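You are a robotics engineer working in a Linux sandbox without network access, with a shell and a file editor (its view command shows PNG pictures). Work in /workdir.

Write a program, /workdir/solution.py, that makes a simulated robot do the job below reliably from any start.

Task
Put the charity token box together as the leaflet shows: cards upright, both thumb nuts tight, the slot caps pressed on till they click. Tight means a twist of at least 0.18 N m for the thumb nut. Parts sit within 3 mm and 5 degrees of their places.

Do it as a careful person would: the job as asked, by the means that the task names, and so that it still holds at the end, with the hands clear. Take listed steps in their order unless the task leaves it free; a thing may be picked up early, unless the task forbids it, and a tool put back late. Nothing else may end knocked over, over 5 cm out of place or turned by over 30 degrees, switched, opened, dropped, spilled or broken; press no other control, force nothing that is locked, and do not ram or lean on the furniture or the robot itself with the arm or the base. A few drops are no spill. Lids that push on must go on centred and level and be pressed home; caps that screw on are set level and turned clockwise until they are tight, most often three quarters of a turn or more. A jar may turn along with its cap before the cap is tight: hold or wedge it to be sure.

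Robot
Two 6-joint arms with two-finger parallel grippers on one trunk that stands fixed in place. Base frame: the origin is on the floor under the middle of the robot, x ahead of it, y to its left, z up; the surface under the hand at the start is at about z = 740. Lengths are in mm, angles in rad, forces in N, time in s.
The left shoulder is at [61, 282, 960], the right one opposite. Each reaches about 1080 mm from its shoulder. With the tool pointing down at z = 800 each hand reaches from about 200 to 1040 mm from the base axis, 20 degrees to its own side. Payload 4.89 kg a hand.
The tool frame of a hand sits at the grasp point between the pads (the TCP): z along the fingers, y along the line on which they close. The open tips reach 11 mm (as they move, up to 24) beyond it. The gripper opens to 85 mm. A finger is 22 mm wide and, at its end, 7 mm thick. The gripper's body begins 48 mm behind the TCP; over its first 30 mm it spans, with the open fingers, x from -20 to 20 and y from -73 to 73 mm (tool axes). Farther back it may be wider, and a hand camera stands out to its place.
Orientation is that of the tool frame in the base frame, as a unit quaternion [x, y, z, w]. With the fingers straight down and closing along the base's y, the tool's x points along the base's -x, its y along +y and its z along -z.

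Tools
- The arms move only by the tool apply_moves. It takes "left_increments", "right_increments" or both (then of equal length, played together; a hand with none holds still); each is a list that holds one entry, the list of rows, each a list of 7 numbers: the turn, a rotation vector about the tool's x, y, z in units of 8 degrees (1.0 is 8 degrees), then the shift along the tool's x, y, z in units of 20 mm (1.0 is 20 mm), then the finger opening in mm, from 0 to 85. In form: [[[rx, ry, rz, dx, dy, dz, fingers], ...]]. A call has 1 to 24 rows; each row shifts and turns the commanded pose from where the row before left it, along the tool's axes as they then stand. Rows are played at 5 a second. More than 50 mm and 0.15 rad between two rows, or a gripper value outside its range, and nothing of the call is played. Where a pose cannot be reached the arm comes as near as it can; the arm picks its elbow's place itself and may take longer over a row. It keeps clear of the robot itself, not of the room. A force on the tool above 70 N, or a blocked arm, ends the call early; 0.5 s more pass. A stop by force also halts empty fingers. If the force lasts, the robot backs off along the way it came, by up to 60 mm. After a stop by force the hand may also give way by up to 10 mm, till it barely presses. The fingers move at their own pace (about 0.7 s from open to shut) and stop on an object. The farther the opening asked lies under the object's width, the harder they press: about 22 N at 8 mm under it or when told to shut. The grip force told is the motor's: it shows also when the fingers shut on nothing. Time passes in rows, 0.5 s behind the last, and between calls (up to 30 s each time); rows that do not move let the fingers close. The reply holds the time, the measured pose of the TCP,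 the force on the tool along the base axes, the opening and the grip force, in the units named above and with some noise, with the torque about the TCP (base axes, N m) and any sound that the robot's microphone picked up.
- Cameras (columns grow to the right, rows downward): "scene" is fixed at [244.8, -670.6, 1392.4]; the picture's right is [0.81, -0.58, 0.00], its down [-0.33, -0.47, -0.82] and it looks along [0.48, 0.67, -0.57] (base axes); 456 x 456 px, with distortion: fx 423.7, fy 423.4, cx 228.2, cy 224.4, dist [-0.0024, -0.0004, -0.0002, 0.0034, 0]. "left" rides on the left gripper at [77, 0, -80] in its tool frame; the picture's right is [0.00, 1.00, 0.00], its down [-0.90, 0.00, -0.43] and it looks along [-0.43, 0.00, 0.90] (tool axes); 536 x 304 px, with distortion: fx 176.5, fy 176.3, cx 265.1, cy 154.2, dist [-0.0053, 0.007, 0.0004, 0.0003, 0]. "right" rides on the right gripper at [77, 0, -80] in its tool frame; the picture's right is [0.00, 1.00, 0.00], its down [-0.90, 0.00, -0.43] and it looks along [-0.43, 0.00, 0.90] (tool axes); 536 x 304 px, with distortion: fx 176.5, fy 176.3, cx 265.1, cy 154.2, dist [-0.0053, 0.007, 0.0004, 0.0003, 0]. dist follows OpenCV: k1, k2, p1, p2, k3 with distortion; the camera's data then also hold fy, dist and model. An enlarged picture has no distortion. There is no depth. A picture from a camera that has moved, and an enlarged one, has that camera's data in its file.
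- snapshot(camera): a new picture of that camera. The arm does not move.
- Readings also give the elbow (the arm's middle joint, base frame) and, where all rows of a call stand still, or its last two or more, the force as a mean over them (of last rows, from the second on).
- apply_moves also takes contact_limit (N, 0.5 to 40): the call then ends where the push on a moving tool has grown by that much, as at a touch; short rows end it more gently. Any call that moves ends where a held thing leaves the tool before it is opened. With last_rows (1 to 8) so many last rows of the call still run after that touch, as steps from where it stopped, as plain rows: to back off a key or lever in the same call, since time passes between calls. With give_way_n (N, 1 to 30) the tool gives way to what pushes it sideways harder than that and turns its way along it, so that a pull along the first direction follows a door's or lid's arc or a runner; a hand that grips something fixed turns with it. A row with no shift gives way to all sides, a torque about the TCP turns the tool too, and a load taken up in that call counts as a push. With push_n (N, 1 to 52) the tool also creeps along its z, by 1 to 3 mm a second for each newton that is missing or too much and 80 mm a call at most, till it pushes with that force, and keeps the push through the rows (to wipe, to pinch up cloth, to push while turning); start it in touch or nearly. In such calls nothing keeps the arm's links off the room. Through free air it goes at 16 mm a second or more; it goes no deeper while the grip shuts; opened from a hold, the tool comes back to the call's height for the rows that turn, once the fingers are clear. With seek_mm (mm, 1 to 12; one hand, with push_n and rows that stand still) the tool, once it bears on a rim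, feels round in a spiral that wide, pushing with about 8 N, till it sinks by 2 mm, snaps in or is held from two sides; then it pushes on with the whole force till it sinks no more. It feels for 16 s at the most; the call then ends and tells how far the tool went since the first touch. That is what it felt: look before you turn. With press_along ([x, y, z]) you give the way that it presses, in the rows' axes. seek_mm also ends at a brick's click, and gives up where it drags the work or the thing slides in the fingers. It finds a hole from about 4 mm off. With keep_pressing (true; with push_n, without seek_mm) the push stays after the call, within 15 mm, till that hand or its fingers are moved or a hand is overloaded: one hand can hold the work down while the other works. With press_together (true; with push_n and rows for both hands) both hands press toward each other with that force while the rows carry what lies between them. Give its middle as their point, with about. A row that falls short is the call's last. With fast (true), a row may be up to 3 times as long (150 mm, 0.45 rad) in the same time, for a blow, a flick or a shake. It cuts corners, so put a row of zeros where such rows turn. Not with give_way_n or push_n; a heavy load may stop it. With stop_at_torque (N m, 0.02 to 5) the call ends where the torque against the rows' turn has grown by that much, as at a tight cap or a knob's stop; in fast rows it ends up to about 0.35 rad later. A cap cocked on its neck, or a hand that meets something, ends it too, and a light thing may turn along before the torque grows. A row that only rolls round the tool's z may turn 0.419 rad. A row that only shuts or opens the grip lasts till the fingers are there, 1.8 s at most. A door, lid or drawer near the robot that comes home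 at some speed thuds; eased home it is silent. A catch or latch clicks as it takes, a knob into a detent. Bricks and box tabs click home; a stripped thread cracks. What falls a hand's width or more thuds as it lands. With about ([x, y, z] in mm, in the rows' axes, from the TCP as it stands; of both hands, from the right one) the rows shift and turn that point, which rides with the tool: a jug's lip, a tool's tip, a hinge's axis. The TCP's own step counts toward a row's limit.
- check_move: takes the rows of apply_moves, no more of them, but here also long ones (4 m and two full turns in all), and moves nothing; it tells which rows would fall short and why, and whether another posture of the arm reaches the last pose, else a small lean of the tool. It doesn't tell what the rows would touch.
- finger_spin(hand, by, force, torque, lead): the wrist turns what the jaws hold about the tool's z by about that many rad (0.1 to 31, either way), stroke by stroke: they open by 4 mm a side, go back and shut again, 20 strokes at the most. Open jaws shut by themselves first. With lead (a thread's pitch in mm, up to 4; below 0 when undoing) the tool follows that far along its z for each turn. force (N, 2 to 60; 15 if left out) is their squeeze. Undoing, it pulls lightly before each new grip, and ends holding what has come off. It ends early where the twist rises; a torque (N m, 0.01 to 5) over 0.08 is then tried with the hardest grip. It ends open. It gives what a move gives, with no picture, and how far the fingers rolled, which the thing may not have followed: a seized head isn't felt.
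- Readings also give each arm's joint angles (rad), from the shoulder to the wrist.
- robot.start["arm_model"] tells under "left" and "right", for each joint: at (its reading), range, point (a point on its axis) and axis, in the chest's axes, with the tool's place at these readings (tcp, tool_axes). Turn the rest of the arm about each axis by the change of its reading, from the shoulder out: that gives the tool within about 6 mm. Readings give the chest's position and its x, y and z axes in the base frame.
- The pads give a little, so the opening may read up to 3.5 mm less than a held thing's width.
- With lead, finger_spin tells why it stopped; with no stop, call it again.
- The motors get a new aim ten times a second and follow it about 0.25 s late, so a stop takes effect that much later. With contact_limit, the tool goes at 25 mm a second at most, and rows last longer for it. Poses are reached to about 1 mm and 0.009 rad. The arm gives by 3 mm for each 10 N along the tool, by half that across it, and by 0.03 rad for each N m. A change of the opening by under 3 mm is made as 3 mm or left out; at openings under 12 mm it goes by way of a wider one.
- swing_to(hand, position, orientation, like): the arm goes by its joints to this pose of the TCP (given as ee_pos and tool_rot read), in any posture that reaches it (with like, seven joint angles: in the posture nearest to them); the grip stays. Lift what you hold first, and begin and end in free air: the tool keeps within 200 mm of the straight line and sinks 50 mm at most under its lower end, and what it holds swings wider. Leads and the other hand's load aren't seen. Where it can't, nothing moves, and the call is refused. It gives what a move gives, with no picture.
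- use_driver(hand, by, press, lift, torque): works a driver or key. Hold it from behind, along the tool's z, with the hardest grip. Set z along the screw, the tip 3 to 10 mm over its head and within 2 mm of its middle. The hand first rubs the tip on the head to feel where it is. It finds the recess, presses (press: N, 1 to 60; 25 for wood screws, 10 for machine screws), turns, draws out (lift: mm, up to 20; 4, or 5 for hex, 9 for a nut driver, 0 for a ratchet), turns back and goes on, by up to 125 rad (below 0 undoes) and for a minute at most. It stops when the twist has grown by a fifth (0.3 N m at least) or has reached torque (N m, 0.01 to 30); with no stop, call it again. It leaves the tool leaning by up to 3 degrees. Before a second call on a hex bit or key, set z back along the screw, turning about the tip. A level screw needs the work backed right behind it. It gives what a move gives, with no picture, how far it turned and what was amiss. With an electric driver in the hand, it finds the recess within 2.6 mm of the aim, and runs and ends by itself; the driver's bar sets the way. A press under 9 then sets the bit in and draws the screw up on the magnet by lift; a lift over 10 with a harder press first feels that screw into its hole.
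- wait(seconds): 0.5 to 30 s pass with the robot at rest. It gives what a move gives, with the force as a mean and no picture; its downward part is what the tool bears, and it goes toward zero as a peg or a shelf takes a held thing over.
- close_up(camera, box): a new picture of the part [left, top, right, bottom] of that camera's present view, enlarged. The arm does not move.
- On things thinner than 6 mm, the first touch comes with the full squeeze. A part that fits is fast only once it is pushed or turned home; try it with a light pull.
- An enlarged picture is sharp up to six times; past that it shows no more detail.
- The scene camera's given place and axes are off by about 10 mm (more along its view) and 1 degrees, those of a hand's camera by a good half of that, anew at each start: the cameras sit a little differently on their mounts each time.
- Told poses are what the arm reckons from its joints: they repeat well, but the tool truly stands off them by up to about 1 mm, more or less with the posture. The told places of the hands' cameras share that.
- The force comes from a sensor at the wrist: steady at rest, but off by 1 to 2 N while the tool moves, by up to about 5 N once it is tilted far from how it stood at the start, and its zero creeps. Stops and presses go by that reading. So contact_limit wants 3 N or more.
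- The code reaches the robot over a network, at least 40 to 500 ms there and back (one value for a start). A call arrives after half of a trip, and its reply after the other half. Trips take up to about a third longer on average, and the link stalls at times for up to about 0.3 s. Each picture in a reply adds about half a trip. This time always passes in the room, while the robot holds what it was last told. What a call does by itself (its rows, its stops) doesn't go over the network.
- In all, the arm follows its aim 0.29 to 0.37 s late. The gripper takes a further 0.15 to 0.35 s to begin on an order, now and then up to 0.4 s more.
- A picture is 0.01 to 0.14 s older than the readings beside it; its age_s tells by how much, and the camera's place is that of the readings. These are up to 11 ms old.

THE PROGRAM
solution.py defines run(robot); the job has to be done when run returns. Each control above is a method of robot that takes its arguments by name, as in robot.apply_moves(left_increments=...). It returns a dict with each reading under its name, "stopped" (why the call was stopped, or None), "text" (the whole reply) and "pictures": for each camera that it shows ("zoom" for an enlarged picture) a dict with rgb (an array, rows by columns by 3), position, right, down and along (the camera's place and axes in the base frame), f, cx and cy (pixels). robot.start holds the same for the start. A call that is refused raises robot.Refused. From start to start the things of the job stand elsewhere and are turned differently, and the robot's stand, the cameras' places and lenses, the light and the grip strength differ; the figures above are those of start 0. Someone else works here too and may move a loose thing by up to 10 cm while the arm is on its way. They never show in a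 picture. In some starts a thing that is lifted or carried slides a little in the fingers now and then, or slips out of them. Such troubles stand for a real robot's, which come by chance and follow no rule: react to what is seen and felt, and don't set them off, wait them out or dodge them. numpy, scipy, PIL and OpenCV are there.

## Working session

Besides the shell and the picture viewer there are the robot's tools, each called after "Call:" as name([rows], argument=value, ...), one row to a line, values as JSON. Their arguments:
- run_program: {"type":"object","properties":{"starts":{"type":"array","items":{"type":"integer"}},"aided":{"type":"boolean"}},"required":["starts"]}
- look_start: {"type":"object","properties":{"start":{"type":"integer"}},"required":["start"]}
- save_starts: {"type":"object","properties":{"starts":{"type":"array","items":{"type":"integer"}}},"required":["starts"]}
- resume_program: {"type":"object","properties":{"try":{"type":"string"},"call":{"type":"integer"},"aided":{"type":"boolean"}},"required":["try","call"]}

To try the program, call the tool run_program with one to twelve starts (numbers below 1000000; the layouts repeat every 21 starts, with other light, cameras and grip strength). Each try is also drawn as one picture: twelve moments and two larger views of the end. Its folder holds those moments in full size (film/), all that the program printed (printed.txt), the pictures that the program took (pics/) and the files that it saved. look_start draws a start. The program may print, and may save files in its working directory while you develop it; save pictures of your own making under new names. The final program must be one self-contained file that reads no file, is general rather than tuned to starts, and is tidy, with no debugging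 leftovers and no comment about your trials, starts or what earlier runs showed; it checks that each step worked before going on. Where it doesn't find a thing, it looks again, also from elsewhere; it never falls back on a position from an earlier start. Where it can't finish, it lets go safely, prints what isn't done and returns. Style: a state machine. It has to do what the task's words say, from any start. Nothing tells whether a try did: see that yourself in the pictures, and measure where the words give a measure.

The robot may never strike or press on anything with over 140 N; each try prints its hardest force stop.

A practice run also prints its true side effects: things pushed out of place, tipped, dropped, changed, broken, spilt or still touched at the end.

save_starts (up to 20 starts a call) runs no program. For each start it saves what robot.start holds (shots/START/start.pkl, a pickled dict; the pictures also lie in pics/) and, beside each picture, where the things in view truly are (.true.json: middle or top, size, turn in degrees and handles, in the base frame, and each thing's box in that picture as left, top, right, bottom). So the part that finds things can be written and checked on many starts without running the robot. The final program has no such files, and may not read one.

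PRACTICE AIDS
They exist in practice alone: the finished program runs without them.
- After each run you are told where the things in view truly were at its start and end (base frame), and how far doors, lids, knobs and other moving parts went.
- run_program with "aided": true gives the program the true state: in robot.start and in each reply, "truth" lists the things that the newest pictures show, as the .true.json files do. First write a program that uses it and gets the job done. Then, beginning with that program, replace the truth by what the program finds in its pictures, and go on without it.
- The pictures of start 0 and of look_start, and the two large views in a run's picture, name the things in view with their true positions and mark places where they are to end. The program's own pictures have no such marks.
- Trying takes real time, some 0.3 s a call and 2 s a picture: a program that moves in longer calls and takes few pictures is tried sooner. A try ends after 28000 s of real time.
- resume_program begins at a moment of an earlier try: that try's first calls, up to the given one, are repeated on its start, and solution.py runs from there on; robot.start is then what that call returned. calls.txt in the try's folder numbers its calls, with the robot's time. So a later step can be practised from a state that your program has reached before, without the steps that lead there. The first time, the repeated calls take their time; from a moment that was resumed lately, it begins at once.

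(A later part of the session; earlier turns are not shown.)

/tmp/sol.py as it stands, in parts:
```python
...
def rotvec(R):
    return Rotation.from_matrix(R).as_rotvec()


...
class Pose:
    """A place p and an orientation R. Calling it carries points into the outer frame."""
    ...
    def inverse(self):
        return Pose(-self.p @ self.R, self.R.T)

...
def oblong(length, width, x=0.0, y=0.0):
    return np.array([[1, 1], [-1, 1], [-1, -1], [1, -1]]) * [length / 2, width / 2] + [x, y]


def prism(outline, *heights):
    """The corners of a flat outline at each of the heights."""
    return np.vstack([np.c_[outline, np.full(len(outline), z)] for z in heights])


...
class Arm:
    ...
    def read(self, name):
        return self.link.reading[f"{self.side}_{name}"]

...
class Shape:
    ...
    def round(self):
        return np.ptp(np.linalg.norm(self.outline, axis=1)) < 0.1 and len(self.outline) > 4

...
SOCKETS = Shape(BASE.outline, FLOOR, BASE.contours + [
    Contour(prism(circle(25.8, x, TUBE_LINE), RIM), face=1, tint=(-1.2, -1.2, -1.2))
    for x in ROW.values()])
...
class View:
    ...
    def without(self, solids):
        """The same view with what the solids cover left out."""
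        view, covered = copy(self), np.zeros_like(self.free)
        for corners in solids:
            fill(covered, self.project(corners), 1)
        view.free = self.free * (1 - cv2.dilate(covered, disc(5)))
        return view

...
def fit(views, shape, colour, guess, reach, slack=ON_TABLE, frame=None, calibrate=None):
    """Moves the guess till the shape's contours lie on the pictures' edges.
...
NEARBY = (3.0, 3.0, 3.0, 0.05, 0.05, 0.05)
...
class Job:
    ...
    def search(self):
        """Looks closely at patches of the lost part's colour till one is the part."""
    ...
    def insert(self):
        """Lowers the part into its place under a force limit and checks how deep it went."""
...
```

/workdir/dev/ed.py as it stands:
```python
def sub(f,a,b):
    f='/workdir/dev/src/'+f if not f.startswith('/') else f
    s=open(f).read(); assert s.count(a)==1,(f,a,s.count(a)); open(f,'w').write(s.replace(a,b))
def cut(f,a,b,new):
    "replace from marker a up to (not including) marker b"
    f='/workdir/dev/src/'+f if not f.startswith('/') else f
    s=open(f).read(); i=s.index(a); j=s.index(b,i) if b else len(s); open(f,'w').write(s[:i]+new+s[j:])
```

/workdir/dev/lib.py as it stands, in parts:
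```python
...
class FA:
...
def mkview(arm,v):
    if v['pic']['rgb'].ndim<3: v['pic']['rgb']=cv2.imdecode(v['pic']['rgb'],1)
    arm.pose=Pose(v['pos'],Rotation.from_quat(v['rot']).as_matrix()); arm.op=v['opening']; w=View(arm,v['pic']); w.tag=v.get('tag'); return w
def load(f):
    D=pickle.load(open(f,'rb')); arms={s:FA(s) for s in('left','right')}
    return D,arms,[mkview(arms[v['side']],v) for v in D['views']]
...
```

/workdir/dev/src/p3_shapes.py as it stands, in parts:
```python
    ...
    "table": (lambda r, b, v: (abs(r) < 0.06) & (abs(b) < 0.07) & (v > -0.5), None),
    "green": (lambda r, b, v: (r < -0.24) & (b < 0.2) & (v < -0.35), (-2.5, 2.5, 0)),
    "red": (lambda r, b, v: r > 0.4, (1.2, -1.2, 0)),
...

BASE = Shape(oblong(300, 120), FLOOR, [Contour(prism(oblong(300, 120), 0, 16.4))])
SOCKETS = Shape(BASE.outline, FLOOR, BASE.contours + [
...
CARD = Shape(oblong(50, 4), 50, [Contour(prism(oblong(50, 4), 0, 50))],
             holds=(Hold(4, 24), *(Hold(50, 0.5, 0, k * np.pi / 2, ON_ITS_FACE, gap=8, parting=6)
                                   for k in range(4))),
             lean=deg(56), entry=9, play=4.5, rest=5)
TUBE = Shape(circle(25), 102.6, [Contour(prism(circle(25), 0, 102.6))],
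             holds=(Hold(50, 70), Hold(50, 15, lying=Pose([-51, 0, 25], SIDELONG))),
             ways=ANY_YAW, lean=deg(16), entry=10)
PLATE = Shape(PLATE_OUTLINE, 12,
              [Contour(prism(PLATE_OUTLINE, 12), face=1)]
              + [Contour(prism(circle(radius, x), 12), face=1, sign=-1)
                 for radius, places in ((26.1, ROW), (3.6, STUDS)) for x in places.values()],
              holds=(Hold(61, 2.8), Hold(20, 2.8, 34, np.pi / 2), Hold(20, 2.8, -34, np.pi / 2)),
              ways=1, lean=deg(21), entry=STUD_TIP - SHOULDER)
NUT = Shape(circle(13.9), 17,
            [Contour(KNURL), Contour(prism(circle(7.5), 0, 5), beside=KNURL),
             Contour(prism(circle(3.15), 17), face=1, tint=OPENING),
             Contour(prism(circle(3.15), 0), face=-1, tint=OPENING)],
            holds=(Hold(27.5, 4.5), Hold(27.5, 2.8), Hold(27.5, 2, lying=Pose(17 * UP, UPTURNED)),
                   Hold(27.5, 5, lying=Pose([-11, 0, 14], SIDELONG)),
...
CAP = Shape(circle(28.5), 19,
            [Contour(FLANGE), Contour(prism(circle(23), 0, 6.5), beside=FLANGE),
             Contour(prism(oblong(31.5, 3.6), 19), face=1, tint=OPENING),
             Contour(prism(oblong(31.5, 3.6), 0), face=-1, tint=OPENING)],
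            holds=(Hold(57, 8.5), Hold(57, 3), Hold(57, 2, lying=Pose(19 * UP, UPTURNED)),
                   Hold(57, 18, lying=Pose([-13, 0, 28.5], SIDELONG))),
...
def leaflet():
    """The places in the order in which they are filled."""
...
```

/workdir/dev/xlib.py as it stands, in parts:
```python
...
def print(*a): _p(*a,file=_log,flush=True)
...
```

```bash
cd /workdir/dev; python3 - <<'E'
from ed import *
sub('p3_shapes.py','prism(oblong(300, 120), 0, 16.4)','prism(oblong(300, 120), 1, 17)')
sub('p3_shapes.py','(-2.5, 2.5, 0)','(-1.8, 1.2, 0)')
E
cd ..; cat > dev/i1.py <<'E'
"present / absent parts in the three views round the box"
import sys; sys.path.insert(0,'/workdir/dev')
from lib import *
from collections import defaultdict
G=defaultdict(list); N={CARD:'card',TUBE:'tube',PLATE:'plate',NUT:'nut',CAP:'cap'}
for n in sys.argv[1:]:
    D=pickle.load(open(f'runs/020_start{n}/data.pkl','rb')); arms={s:FA(s) for s in('left','right')}
    for s,(p,R) in D['mounts'].items(): arms[s].mount=Pose(p,R)
    done=set()
    for f in D['fits']:
        if f['state']!='find_box' or f['views'][0] in done or D['views'][f['views'][0]]['opening']<80: continue
        done.add(f['views'][0]); V=[mkview(arms[D['views'][k]['side']],D['views'][k]) for k in f['views']]; base=Pose(*f['pose'])
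        T=[t for k in f['views'] for t in D['views'][k]['truth']]; P=leaflet()
        there=[any(np.linalg.norm((base@p.seat)(p.shape.middle)-t['centre'])<4 for t in T) for p in P]
        if there[6]: there[:6]=[True]*6
        for i,p in enumerate(P):
            if p.shape is TUBE and there[6]: continue
            if not there[i] and i>sum(there)+1: continue
            seat=base@p.seat; cover=[(base@q.seat)(q.shape.corners) for j,q in enumerate(P) if there[j] and q.seat.p[2]>p.seat.p[2]]
            pose,s=fit([v.without(cover) for v in V],p.shape,p.colour,seat,4,NEARBY,seat@Pose(p.shape.middle)); off=seat.inverse()@pose
            G[N[p.shape],there[i]].append((s,np.linalg.norm(off(p.shape.middle)-p.shape.middle),np.degrees(off.tilt if p.shape.ways==24 else np.linalg.norm(rotvec(off.R)))))
for k,v in sorted(G.items()):
    v=np.array(v); q=lambda a:np.percentile(a,[0,10,50,90,100]); print(k,len(v),'sup',q(v[:,0]),'d',q(v[:,1]),'a',q(v[:,2]))
E
python3 dev/i1.py 0 1 3 6 8 10 12 16 19 26
```

```text
('cap', False) 36 sup [0.01 0.01 0.04 0.07 0.08] d [0.24 0.66 1.31 1.82 2.05] a [0.03 0.1  0.21 0.36 0.79]
('cap', True) 13 sup [0.97 0.97 0.99 1.   1.  ] d [0.29 0.94 1.22 1.99 2.2 ] a [0.12 0.38 0.68 1.07 1.16]
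('card', False) 2 sup [0.   0.   0.01 0.01 0.02] d [0.   0.06 0.32 0.58 0.64] a [0.   0.03 0.13 0.24 0.26]
('card', True) 114 sup [0.69 0.77 0.88 0.94 0.98] d [0.27 0.71 1.16 1.83 3.21] a [0.36 0.74 1.72 2.41 2.71]
('nut', False) 21 sup [0.03 0.05 0.1  0.13 0.24] d [0.34 0.59 1.58 2.45 3.27] a [0.04 0.08 0.19 0.3  0.46]
('nut', True) 40 sup [0.81 0.86 0.93 0.96 0.98] d [0.15 0.33 0.69 1.12 1.43] a [0.22 0.25 0.45 0.61 0.83]
('plate', False) 8 sup [0.1  0.11 0.13 0.15 0.16] d [2.09 2.27 2.88 3.51 3.55] a [0.68 1.13 2.05 2.58 2.82]
('plate', True) 28 sup [0.75 0.78 0.9  0.92 0.92] d [0.23 0.36 0.78 1.   1.16] a [0.11 0.25 0.48 1.17 1.63]
('tube', False) 7 sup [0.05 0.05 0.08 0.09 0.09] d [0.31 0.46 1.59 1.89 1.91] a [0.33 0.41 0.76 1.54 1.8 ]
('tube', True) 23 sup [0.47 0.51 0.62 0.68 0.72] d [0.52 0.78 1.1  1.58 1.82] a [0.06 0.44 0.83 1.57 1.98]
```

```bash
cd /workdir; python3 - <<'E'
import re,glob,numpy as np
np.set_printoptions(precision=1,suppress=True)
for f in sorted(glob.glob('runs/020*/log.txt')):
    blocks=re.split(r'\n(?===)',open(f).read())
    for b in blocks:
        if not re.match(r'== \w+ card',b) or '[insert]' not in b: continue
        h=b.split('\n')[0]; out=f"{f[9:16]} {h[3:6]} {re.search(r'(left|right) lean (\S+)',h).group(0)} n={b.count('[insert]')}"
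        pk=re.findall(r'\[pick\].*\n.*d=\[(.*?)\]',b)[-1]
        for a in b.split('  [align]')[1:][:4]:
            if '[insert]' not in a: continue
            pre,post=a.split('[insert]')[:2]
            g=lambda pat:[np.array(x.split(),float) for x in re.findall(pat,pre)[-1]]
            s=g(r'fit SOCKETS.*sup=(\S+).* d=\[(.*?)\]'); c=g(r'fit CARD.*sup=(\S+).* d=\[(.*?)\] r=\[(.*?)\]')
            m=re.search(r'p=\[(.*?)\] F=\[(.*?)\] T=\[(.*?)\]',post)
            out+=f"\n      seat {s[0][0]} {s[1][:2]} own {c[1]} {c[2]} -> {m.group(1)} F {m.group(2)} T {m.group(3)}"
        print(out.replace('\n     ','',1) if b.count('[insert]')==1 else out)
E
```

```text
start0/ blu right lean 0/0 n=1 seat 0.75 [0.3 0.3] own [ 0.1  0.3 -0.1] [-0.2  0.5 -0. ] -> 753.5, 75.6, 805.8 F 0.1, -0.8, 0.9 T 0.13, -0.02, 0.01
start0/ yel right lean 5/5 n=1 seat 0.86 [0.8 0.7] own [ 0.1 -0.1 -0.1] [ 0.1  0.  -0.1] -> 753.5, 7.1, 806.9 F -0.1, 0.0, 0.8 T 0.01, -0.03, 0.02
start0/ red right lean 0/0 n=1 seat 0.84 [0.6 0.1] own [ 0.2 -0.   0.1] [0.1 0.3 0. ] -> 754.1, -60.7, 805.6 F 0.1, -0.1, 1.0 T 0.06, 0.02, 0.01
start1/ blu right lean 0/0 n=1 seat 0.79 [-0.1 -0.7] own [-1.2  0.4 -0.5] [-0.2  0.1 -0.1] -> 782.5, 121.6, 806.0 F 0.9, -0.3, 1.0 T 0.05, 0.13, -0.01
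start1/ yel right lean 0/0 n=1 seat 0.75 [ 0.6 -0.2] own [-0.4 -0.3  0.1] [-0.   0.7 -0.4] -> 774.5, 52.2, 805.8 F 0.2, 0.3, 1.0 T -0.05, 0.02, 0.01
start1/ red right lean 0/0 n=1 seat 0.77 [ 0.6 -0.1] own [-0.9 -0.1  0.1] [ 0.  -0.6 -0.3] -> 766.6, -14.0, 806.7 F 0.8, -0.3, 0.8 T 0.05, 0.04, -0.01
start10 blu left lean 0/0 n=1 seat 0.75 [-0.2  0.2] own [-0.6 -0.5 -0.3] [ 0.  -0.5 -0.5] -> 738.9, 226.5, 805.6 F 0.2, -1.0, 1.1 T 0.06, 0.0, 0.0
start10 yel right lean 0/0 n=1 seat 0.81 [0.6 0.1] own [0.1 0.2 0.1] [0.1 0.1 0.3] -> 741.2, 159.5, 806.0 F 0.3, -0.7, 0.6 T 0.09, 0.05, 0.01
start10 red left lean 20/20 n=21
      seat 0.56 [-0.  -0.8] own [-2.5  0.2 -0.1] [-0.1 -1.2  0.2] -> 742.6, 95.9, 818.8 F 0.0, -1.2, 0.8 T 0.18, 0.01, -0.03
      seat 0.55 [-0.  -0.7] own [-1.6 -0.1 -0.9] [ 0.  -0.6 -0.1] -> 743.3, 95.5, 818.9 F -0.1, -0.9, 0.5 T 0.15, 0.03, -0.03
      seat 0.56 [-0.  -0.7] own [-3.3  0.2 -1.5] [-0.  -1.5  0.2] -> 742.9, 97.1, 817.9 F 0.0, -0.9, 1.1 T 0.14, -0.01, -0.01
      seat 0.59 [ 0.  -0.7] own [-2.8 -0.2 -1.2] [ 0.  -1.3 -0.2] -> 743.0, 99.7, 817.9 F -0.6, -0.7, 1.4 T 0.13, 0.06, -0.01
start12 blu right lean 0/0 n=2
      seat 0.81 [0.2 0.1] own [-1.3 -0.2  0.1] [ 0.  -0.5 -0.2] -> 753.3, 57.2, 815.3 F 0.4, -0.1, -0.1 T 0.02, 0.05, -0.01
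      seat 0.76 [-0.2  0.1] own [-0.3 -0.3  0.1] [ 0.1 -0.2  0.1] -> 752.8, 58.0, 806.7 F 0.9, 0.5, 1.8 T -0.07, 0.16, 0.0
start12 yel right lean 0/0 n=1 seat 0.83 [0.  0.1] own [ 0.7 -0.3 -0. ] [ 0.1  0.3 -0.3] -> 745.1, -10.5, 806.1 F 0.2, -0.6, 1.4 T 0.07, 0.0, 0.0
start12 red right lean 10/10 n=1 seat 0.64 [-0.3  0.3] own [-0.8 -0.5 -0. ] [ 0.3 -0.3 -0.1] -> 738.0, -75.6, 807.3 F 1.2, -1.6, 1.9 T 0.21, 0.16, -0.02
start16 blu right lean 0/0 n=1 seat 0.74 [ 1.1 -0.2] own [-0.8  0.1 -0.2] [ 0.1 -0.6  0.2] -> 738.7, 77.0, 806.8 F -0.1, 0.5, 0.7 T -0.04, 0.0, 0.01
start16 yel right lean 0/0 n=2
      seat 0.87 [1.  0.8] own [-0.5 -0.   0. ] [ 0.  -0.2 -0. ] -> 742.3, 9.6, 815.0 F -0.5, -0.1, 0.8 T 0.05, -0.02, 0.0
      seat 0.8 [0.8 0.6] own [0.3 0.1 0.2] [0.  0.2 0.1] -> 742.0, 9.5, 805.8 F -0.2, 0.1, 0.9 T 0.02, -0.06, 0.0
start16 red left lean 40/40 n=9
      seat 0.84 [-0.2  1. ] own [-1.5  0.1 -0.7] [-0.  -0.2 -0.1] -> 743.3, -53.3, 819.4 F 0.4, -0.2, 1.6 T 0.06, 0.07, -0.04
      seat 0.85 [-0.4  1.2] own [-0.3 -0.  -0.1] [-0.  -0.2 -0.1] -> 743.4, -52.5, 819.1 F 0.4, 0.0, 1.0 T -0.03, 0.04, -0.05
      seat 0.85 [-0.7  1.1] own [ 0.1  0.2 -0.2] [-0.   0.2  0.3] -> 743.3, -53.2, 819.1 F 0.2, 0.2, 1.5 T 0.02, 0.01, -0.01
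      seat 0.84 [-0.2  1.1] own [ 0.  -0.1  0.3] [-0.  -0.4 -0.2] -> 743.2, -51.0, 818.6 F 0.6, 0.3, 0.3 T 0.12, 0.03, -0.02
start19 blu right lean 0/0 n=1 seat 0.76 [-0.4 -0.3] own [ 0.1 -0.2  0.4] [-0.   0.3 -0.2] -> 783.6, 131.0, 805.5 F -0.4, -0.8, 0.8 T 0.12, -0.03, 0.02
start19 yel left lean 35/55 n=1 seat 0.02 [ 0. -0.] own [-1.3 -0.3  0.9] [-0.1  0.7  0.2] -> 752.3, 66.0, 794.8 F 0.2, 0.2, 2.6 T 0.08, 0.28, -0.11
start19 red right lean 5/5 n=1 seat 0.83 [-0.5 -0. ] own [-1.5  0.1 -0.4] [-0.1 -1.2  0. ] -> 770.3, -5.6, 812.7 F 0.2, -0.9, 1.1 T 0.14, 0.04, 0.03
start26 blu left lean 10/10 n=1 seat 0.74 [0.2 0.3] own [-0.6  0.1  0.5] [-0.1 -0.4  0.1] -> 781.4, 274.6, 807.7 F 0.2, 0.3, 1.8 T -0.01, 0.0, 0.01
start26 yel left lean 15/15 n=1 seat 0.8 [ 0.3 -0. ] own [-0.1 -0.2  0.6] [-0.   0.  -0.2] -> 787.7, 207.1, 807.9 F -1.2, 0.0, 1.1 T 0.06, -0.14, 0.07
start26 red left lean 0/0 n=1 seat 0.77 [ 0.5 -0.3] own [-1.3 -0.5 -0. ] [ 0.1 -0.7 -0.4] -> 793.3, 135.8, 806.7 F 0.2, -0.3, 0.6 T 0.03, 0.03, 0.0
start3/ blu right lean 0/0 n=1 seat 0.73 [-0.3 -0.2] own [-0.4 -0.1  0.1] [0.2 0.4 0.4] -> 784.4, 35.3, 805.7 F 0.0, -0.4, 1.1 T 0.05, 0.01, 0.03
start3/ yel right lean 0/0 n=2
      seat 0.72 [-0.1  0.3] own [-0.7  0.6  0.3] [-0.2 -0.4  0.6] -> 782.4, -33.0, 816.0 F -0.3, 0.0, 0.5 T 0.01, -0.02, 0.03
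      seat 0.68 [-0.1  0.2] own [-0.3 -0.2 -0.3] [ 0.  -0.3 -0.2] -> 782.3, -32.7, 807.3 F -0.7, 0.3, 1.8 T -0.05, -0.11, 0.02
start3/ red right lean 0/0 n=1 seat 0.92 [-0.1 -0.6] own [0.3 0.4 0.4] [-0.1  0.5  0.6] -> 778.9, -101.0, 806.5 F -0.4, 0.4, 1.8 T -0.06, -0.06, 0.03
start6/ blu right lean 0/0 n=2
      seat 0.84 [-0.  -0.2] own [-1.1  0.   0.2] [-0.1 -0.2 -0. ] -> 751.8, 113.4, 819.2 F -0.1, -0.4, -0.8 T 0.07, -0.02, 0.01
      seat 0.77 [-0.2 -0.6] own [ 0.1 -0.2  0.5] [ 0.1  0.6 -0.2] -> 751.5, 113.2, 810.7 F 0.0, 0.1, 0.4 T 0.01, 0.0, 0.02
start6/ yel right lean 0/0 n=1 seat 0.89 [-0.4  0.1] own [-0.3 -0.1  0. ] [ 0.  -0.4 -0.1] -> 749.1, 46.0, 805.6 F 0.2, -0.7, 0.3 T 0.14, 0.02, 0.02
start6/ red right lean 0/0 n=1 seat 0.86 [0.1 0. ] own [ 0.3 -0.5  0.5] [ 0.1  0.4 -0.4] -> 747.2, -22.2, 806.8 F -1.0, -1.0, -0.5 T 0.17, -0.15, 0.0
start8/ blu right lean 15/15 n=2
      seat 0.69 [0.4 0.9] own [ 0.2 -0.1  0.4] [-0.1  0.1 -0.1] -> 815.5, 162.1, 816.6 F 0.1, 0.3, -0.7 T -0.03, 0.04, -0.02
      seat 0.69 [0.2 1.2] own [-0.8  0.   0.2] [ 0.  -0.4  0. ] -> 815.1, 162.1, 808.0 F -0.3, 0.1, 0.8 T -0.01, -0.01, -0.02
start8/ yel right lean 0/0 n=1 seat 0.85 [0.4 0.8] own [1.6 0.2 0.7] [-0.1  1.5  0.1] -> 811.5, 95.7, 812.5 F 0.2, 0.1, 0.9 T -0.03, 0.03, 0.01
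start8/ red right lean 0/0 n=1 seat 0.8 [0.2 0.6] own [0.4 0.  0.2] [0.  0.6 0. ] -> 807.9, 29.6, 806.7 F 0.4, -0.4, 0.7 T 0.07, 0.03, 0.02
```

```bash
cd /workdir; cat > dev/sup.py <<'E'
import re,glob,sys
import numpy as np
from collections import defaultdict
G=defaultdict(list)
for f in sorted(glob.glob(f'/workdir/runs/{sys.argv[1]}*/log.txt')):
    st=None
    for l in open(f):
        m=re.match(r'  \[(\w+)\]',l)
        if m: st=m.group(1)
        m=re.match(r'    fit (\w+) (\w+) #(\d+) sup=(\S+).* d=\[(.*?)\] r=\[(.*?)\]',l)
        if m: G[st,m.group(1),f,m.group(3)].append((float(m.group(4)),np.linalg.norm(np.array(m.group(5).split(),float)),np.linalg.norm(np.array(m.group(6).split(),float))))
for st in('locate','pick','align','set_down','check','inspect'):
  for sh in('CARD','TUBE','PLATE','NUT','CAP','SOCKETS'):
    v=np.array([max(v) for k,v in G.items() if k[:2]==(st,sh) and (len(v)>1 or (st,sh)!=('align','PLATE'))])
    if len(v): print(st,sh,len(v),'sup',np.sort(v[:,0])[:6],np.median(v[:,0]),'d',np.sort(v[:,1])[-3:].round(1),'r',np.sort(v[:,2])[-3:].round(1))
E
python3 dev/sup.py 020; grep -h -A8 "\[unscrew\]" runs/020_start12/log.txt | cut -c1-420 | head -12; grep -h "seek_mm" runs/020_start0/log.txt | cut -c1-300; grep -h COST runs/020_start0/log.txt;  grep -h SHORT runs/020*/log.txt | awk '{print $4}' | sort -n | uniq -c | tr '\n' ' '; grep -ih "unseen" runs/020*/log.txt | awk '{print $1,$2}' | sort | uniq -c
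```

```text
locate SOCKETS 194 sup [0.43 0.45 0.46 0.46 0.47 0.48] 0.62 d [7.1 7.1 7.5] r [0.9 1.  1.2]
pick CARD 32 sup [0.7  0.7  0.71 0.74 0.74 0.74] 0.965 d [1.5 1.6 1.7] r [0.6 0.7 0.7]
pick TUBE 34 sup [0.82 0.85 0.88 0.88 0.9  0.9 ] 0.95 d [0.8 0.9 1.4] r [0.  0.  0.3]
pick PLATE 17 sup [0.6  0.91 0.92 0.93 0.95 0.95] 0.98 d [0.9 0.9 8. ] r [0.1 0.1 0.1]
pick NUT 34 sup [0.94 0.96 0.96 0.96 0.97 0.97] 1.0 d [1.  1.1 1.2] r [0. 0. 0.]
pick CAP 37 sup [0.   0.   0.96 0.99 1.   1.  ] 1.0 d [1. 1. 1.] r [1.  1.3 2.4]
align CARD 126 sup [0.38 0.38 0.38 0.42 0.43 0.43] 1.0 d [6.5 6.6 7.3] r [2.5 2.9 3.9]
align TUBE 30 sup [0.46 0.48 0.48 0.49 0.49 0.51] 0.585 d [4.4 4.6 4.9] r [1.  1.  1.4]
align PLATE 23 sup [0.16 0.16 0.17 0.18 0.18 0.19] 0.8 d [5.1 5.6 5.7] r [5.  5.  5.3]
align NUT 24 sup [0.95 1.   1.   1.   1.   1.  ] 1.0 d [4.5 4.7 4.9] r [0.7 0.7 0.7]
align CAP 30 sup [0.89 0.9  0.91 0.97 0.99 1.  ] 1.0 d [10.3 13.5 14.1] r [1.  1.  1.2]
align SOCKETS 316 sup [0. 0. 0. 0. 0. 0.] 0.63 d [7.  7.1 7.2] r [0.7 0.7 0.7]
set_down CARD 1 sup [0.88] 0.88 d [4.2] r [2.2]
set_down TUBE 3 sup [0.82 0.93 0.95] 0.93 d [5.  5.4 5.5] r [0.2 0.7 0.9]
set_down PLATE 3 sup [0.81 0.81 0.83] 0.81 d [5.  5.1 5.2] r [0.4 0.4 0.6]
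set_down NUT 8 sup [0.51 0.66 1.   1.   1.   1.  ] 1.0 d [5.9 7.  8. ] r [1.  1.1 1.4]
set_down CAP 5 sup [0.77 0.87 1.   1.   1.  ] 1.0 d [9.2 9.3 9.3] r [0.7 1.3 1.4]
check CARD 30 sup [0.66 0.68 0.79 0.79 0.8  0.8 ] 0.9 d [2.5 2.5 3.7] r [2.2 2.3 2.9]
check TUBE 30 sup [0.41 0.43 0.43 0.44 0.44 0.46] 0.545 d [2.1 2.2 2.6] r [1.2 1.2 1.4]
check PLATE 14 sup [0.09 0.21 0.89 0.91 0.93 0.94] 0.945 d [1.2 1.8 2.5] r [0.7 1.3 3.5]
check NUT 25 sup [0.92 0.94 0.94 0.95 0.95 0.96] 0.97 d [2.7 3.  3.5] r [1.8 1.8 1.9]
check CAP 30 sup [0.96 0.99 0.99 0.99 0.99 1.  ] 1.0 d [1.3 1.8 1.8] r [1.3 1.4 1.5]
check SOCKETS 2 sup [0.98 1.  ] 0.99 d [0.7 1.1] r [1.7 1.9]
  [unscrew] #291 t=905.6
    #292 finger_spin t=976.0 ['hand', 'by', 'force', 'torque', 'lead'] p=[822.2, 117.6, 897.0] F=[0.1, 0.3, -0.4] T=[-0.05, 0.03, 0.01] op=41.6 fingers rolled: -15.01 | strokes: 6
    #293 finger_spin t=1040.9 ['hand', 'by', 'force', 'torque', 'lead'] p=[822.3, 117.2, 898.9] F=[-0.3, -0.2, -0.2] T=[0.02, -0.05, 0.0] op=39.6 fingers rolled: -12.566 | strokes: 5
    #294 finger_spin t=1101.9 ['hand', 'by', 'force', 'torque', 'lead'] p=[822.6, 117.0, 905.8] F=[-0.5, 0.1, 0.0] T=[-0.03, -0.06, 0.01] op=26.4 fingers rolled: -12.566 | strokes: 5 | stopped: it has come off its thread and is still held
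  [carry] #294 t=1101.9
    route 26 rows, heights [151, 164, 153, 110, 64, 44, 44, 44, 25] cpu 0.2
  [set_down] #296 t=1109.5
    fit NUT black #297 sup=1.00 at=[640.7  -81.05 759.38] d=[-0.7  -0.29 -1.38] r=[ 0.    1.54 -0.  ] TRUE-est=[0.1 1.2 0.1] yaw0.0 tilt1
    fit NUT black #297 sup=1.00 at=[641.31 -81.43 758.73] d=[-1.42 -0.31 -5.73] r=[0.02 0.74 0.01] TRUE-est=[-0.4  1.5  0.8] yaw0.0 tilt1
--
  [unscrew] #320 t=1160.6
    #321 finger_spin t=1229.5 ['hand', 'by', 'force', 'torque', 'lead'] p=[791.7, -151.2, 897.6] F=[0.9, 0.4, 1.2] T=[-0.05, 0.12, 0.02] op=40.8 fingers rolled: -15.184 | strokes: 6
    #227 apply_moves t=411.4 ['push_n', 'press_along', 'seek_mm'] p=[814.7, 142.3, 899.9] F=[-1.2, 0.2, 1.5] T=[0.14, 0.01, 0.02] op=26.9 the left tool went since the first touch: [-0.6, 0.0, -0.4] | stopped in row 3 (left hand): it sank and bears again, or is held from two sides; the commanded pose
    #314 apply_moves t=880.2 ['push_n', 'press_along', 'seek_mm'] p=[814.7, 6.6, 892.4] F=[0.9, 1.9, 0.5] T=[0.05, -0.09, -0.02] op=56.3 the right tool went since the first touch: [-0.2, 0.6, -3.9] | stopped in row 3 (right hand): it sank and bears again, or is held from two sides; the commanded pos
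COST {'apply_moves': [223, 909, 581], 'close_up': [118, 268, 0], 'apply_moves+seek_mm': [2, 57, 14], 'finger_spin': [6, 930, 330], 'apply_moves+push_n': [1, 6, 2], 'apply_moves+right_increments': [2, 16, 4]}
COST {'apply_moves': [223, 909, 581], 'close_up': [118, 268, 0], 'apply_moves+seek_mm': [2, 57, 14], 'finger_spin': [6, 930, 330], 'apply_moves+push_n': [1, 6, 2], 'apply_moves+right_increments': [2, 16, 4]}
     12 3      12 4       2 5       7 6       3 7       4 8       1 18       1 19      10 20      22 21       2 22       4 unseen CAP
      2 unseen NUT
      1 unseen RACK
```

```bash
cd /workdir; for f in runs/0{17,19,20}*/log.txt; do awk -v f=${f:5:12} '/^==/{h=$2" "$3" "$4} /MOVED/{print f, h, $0}' $f | cut -c1-150 | head -3; done
```

```text
017_start11/ RELAY NUT black     MOVED NUT black [963.25 -46.63 740.  ] -> [ 919.36 -136.38  740.  ] tilt 0 TRUE-est=[ 0.6  0.4 -0.5] yaw-0.0 tilt0
017_start2/l left thumb nut     MOVED RACK black [ 916.47 -129.46  739.99] -> [ 913.43 -128.51  739.99] tilt 0 TRUE-est=[ 3.6 -0.5  0. ] yaw-88.5 tilt
017_start3/l top plate from     MOVED CAP blue [ 954.41 -112.39  740.  ] -> [ 952.38 -109.55  740.  ] tilt 0 TRUE-est=[ 1.6 -3.4 -0.5] yaw-0.8 tilt0
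017_start3/l RELAY CAP blue     MOVED CAP blue [ 952.38 -109.55  740.  ] -> [ 954.55 -112.96  740.  ] tilt 0 TRUE-est=[-0.6 -0.  -0.5] yaw-0.4 tilt0
017_start4/l red card from     MOVED CARD red [ 918.44 -275.03  745.  ] -> [ 922.33 -276.66  745.  ] tilt 0 TRUE-est=[-5.3  1.7  0. ] yaw-0.4 tilt0
017_start5/l left thumb nut     MOVED NUT black [960.53 301.93 740.  ] -> [953.13 298.73 740.  ] tilt 0 TRUE-est=[ 7.9  3.3 -0.5] yaw-0.0 tilt0
017_start5/l right thumb nut     MOVED NUT black [953.13 298.73 740.  ] -> [961.08 302.1  740.  ] tilt 0 TRUE-est=[-0.1 -0.1 -0.5] yaw-0.0 tilt0
017_start5/l red cap from     MOVED CAP red [740.33 -40.13 740.  ] -> [743.48 -41.22 740.  ] tilt 0 TRUE-est=[ 0.5  0.2 -0.5] yaw-0.6 tilt0
017_start6/l blue card from     MOVED CARD red [ 862.8  -144.99  745.  ] -> [ 864.42 -142.06  745.  ] tilt 0 TRUE-est=[-0.4 -0.9  0. ] yaw-6.8 tilt7
017_start7/l RELAY TUBE clear     MOVED TUBE clear [1046.38  293.22  740.  ] -> [1045.52  290.2   740.  ] tilt 0 TRUE-est=[-0.5 -0.2 -0.3] yaw0.0 tilt
017_start7/l tube behind the     MOVED CAP red [ 700.   -280.19  740.  ] -> [ 703.16 -278.76  740.  ] tilt 0 TRUE-est=[-0.2 -1.2 -0.5] yaw-0.1 tilt0
017_start8/l red card from     MOVED CARD red [ 879.64 -160.73  745.  ] -> [ 884.19 -157.71  745.  ] tilt 0 TRUE-est=[-0.2 -0.3  0. ] yaw-0.1 tilt0
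019_start12/ tube behind the     MOVED NUT black [625.21 -80.62 740.  ] -> [627.58 -78.46 740.  ] tilt 0 TRUE-est=[-1.6 -1.5 -0.5] yaw-0.0 tilt0
019_start4/l red card from     MOVED CARD red [ 918.55 -274.76  745.  ] -> [ 921.22 -276.26  745.  ] tilt 0 TRUE-est=[-4.2  1.3  0. ] yaw0.3 tilt0
019_start6/l NOPLAN left thumb     MOVED NUT black [873.05 -86.8  757.  ] -> [870.57 -88.51 740.  ] tilt 0 TRUE-est=[54.4 27.5  0.5] yaw-0.0 tilt0
020_start0/l top plate from     MOVED NUT black [691.26 -64.3  740.  ] -> [691.3  -60.33 740.  ] tilt 0 TRUE-est=[-0.3 -3.7 -0.5] yaw0.0 tilt0
020_start0/l left thumb nut     MOVED NUT black [691.3  -60.33 740.  ] -> [691.01 -64.72 740.  ] tilt 0 TRUE-est=[-0.   0.7 -0.5] yaw0.0 tilt0
020_start1/l yellow card from     MOVED CARD red [ 847.29 -157.08  745.  ] -> [ 850.55 -156.27  745.  ] tilt 0 TRUE-est=[-1.6 -0.7  0. ] yaw-1.2 tilt0
020_start16/ RELAY CAP blue     MOVED RACK black [ 827.92 -223.87  740.  ] -> [1128.49   74.94  740.  ] tilt 0
020_start8/l tube behind the     MOVED CAP blue [ 729.94 -263.9   740.  ] -> [ 730.78 -259.75  740.  ] tilt 0 TRUE-est=[-0.8 -4.2 -0.5] yaw0.0 tilt0
020_start8/l RELAY TUBE clear     MOVED CAP blue [ 730.78 -259.75  740.  ] -> [ 730.45 -263.49  740.  ] tilt 0 TRUE-est=[-0.5 -0.5 -0.5] yaw0.0 tilt0
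020_start8/l tube behind the     MOVED CAP blue [ 730.23 -264.01  740.  ] -> [ 730.69 -260.1   740.  ] tilt 0 TRUE-est=[-0.7 -3.9 -0.5] yaw0.0 tilt0
```

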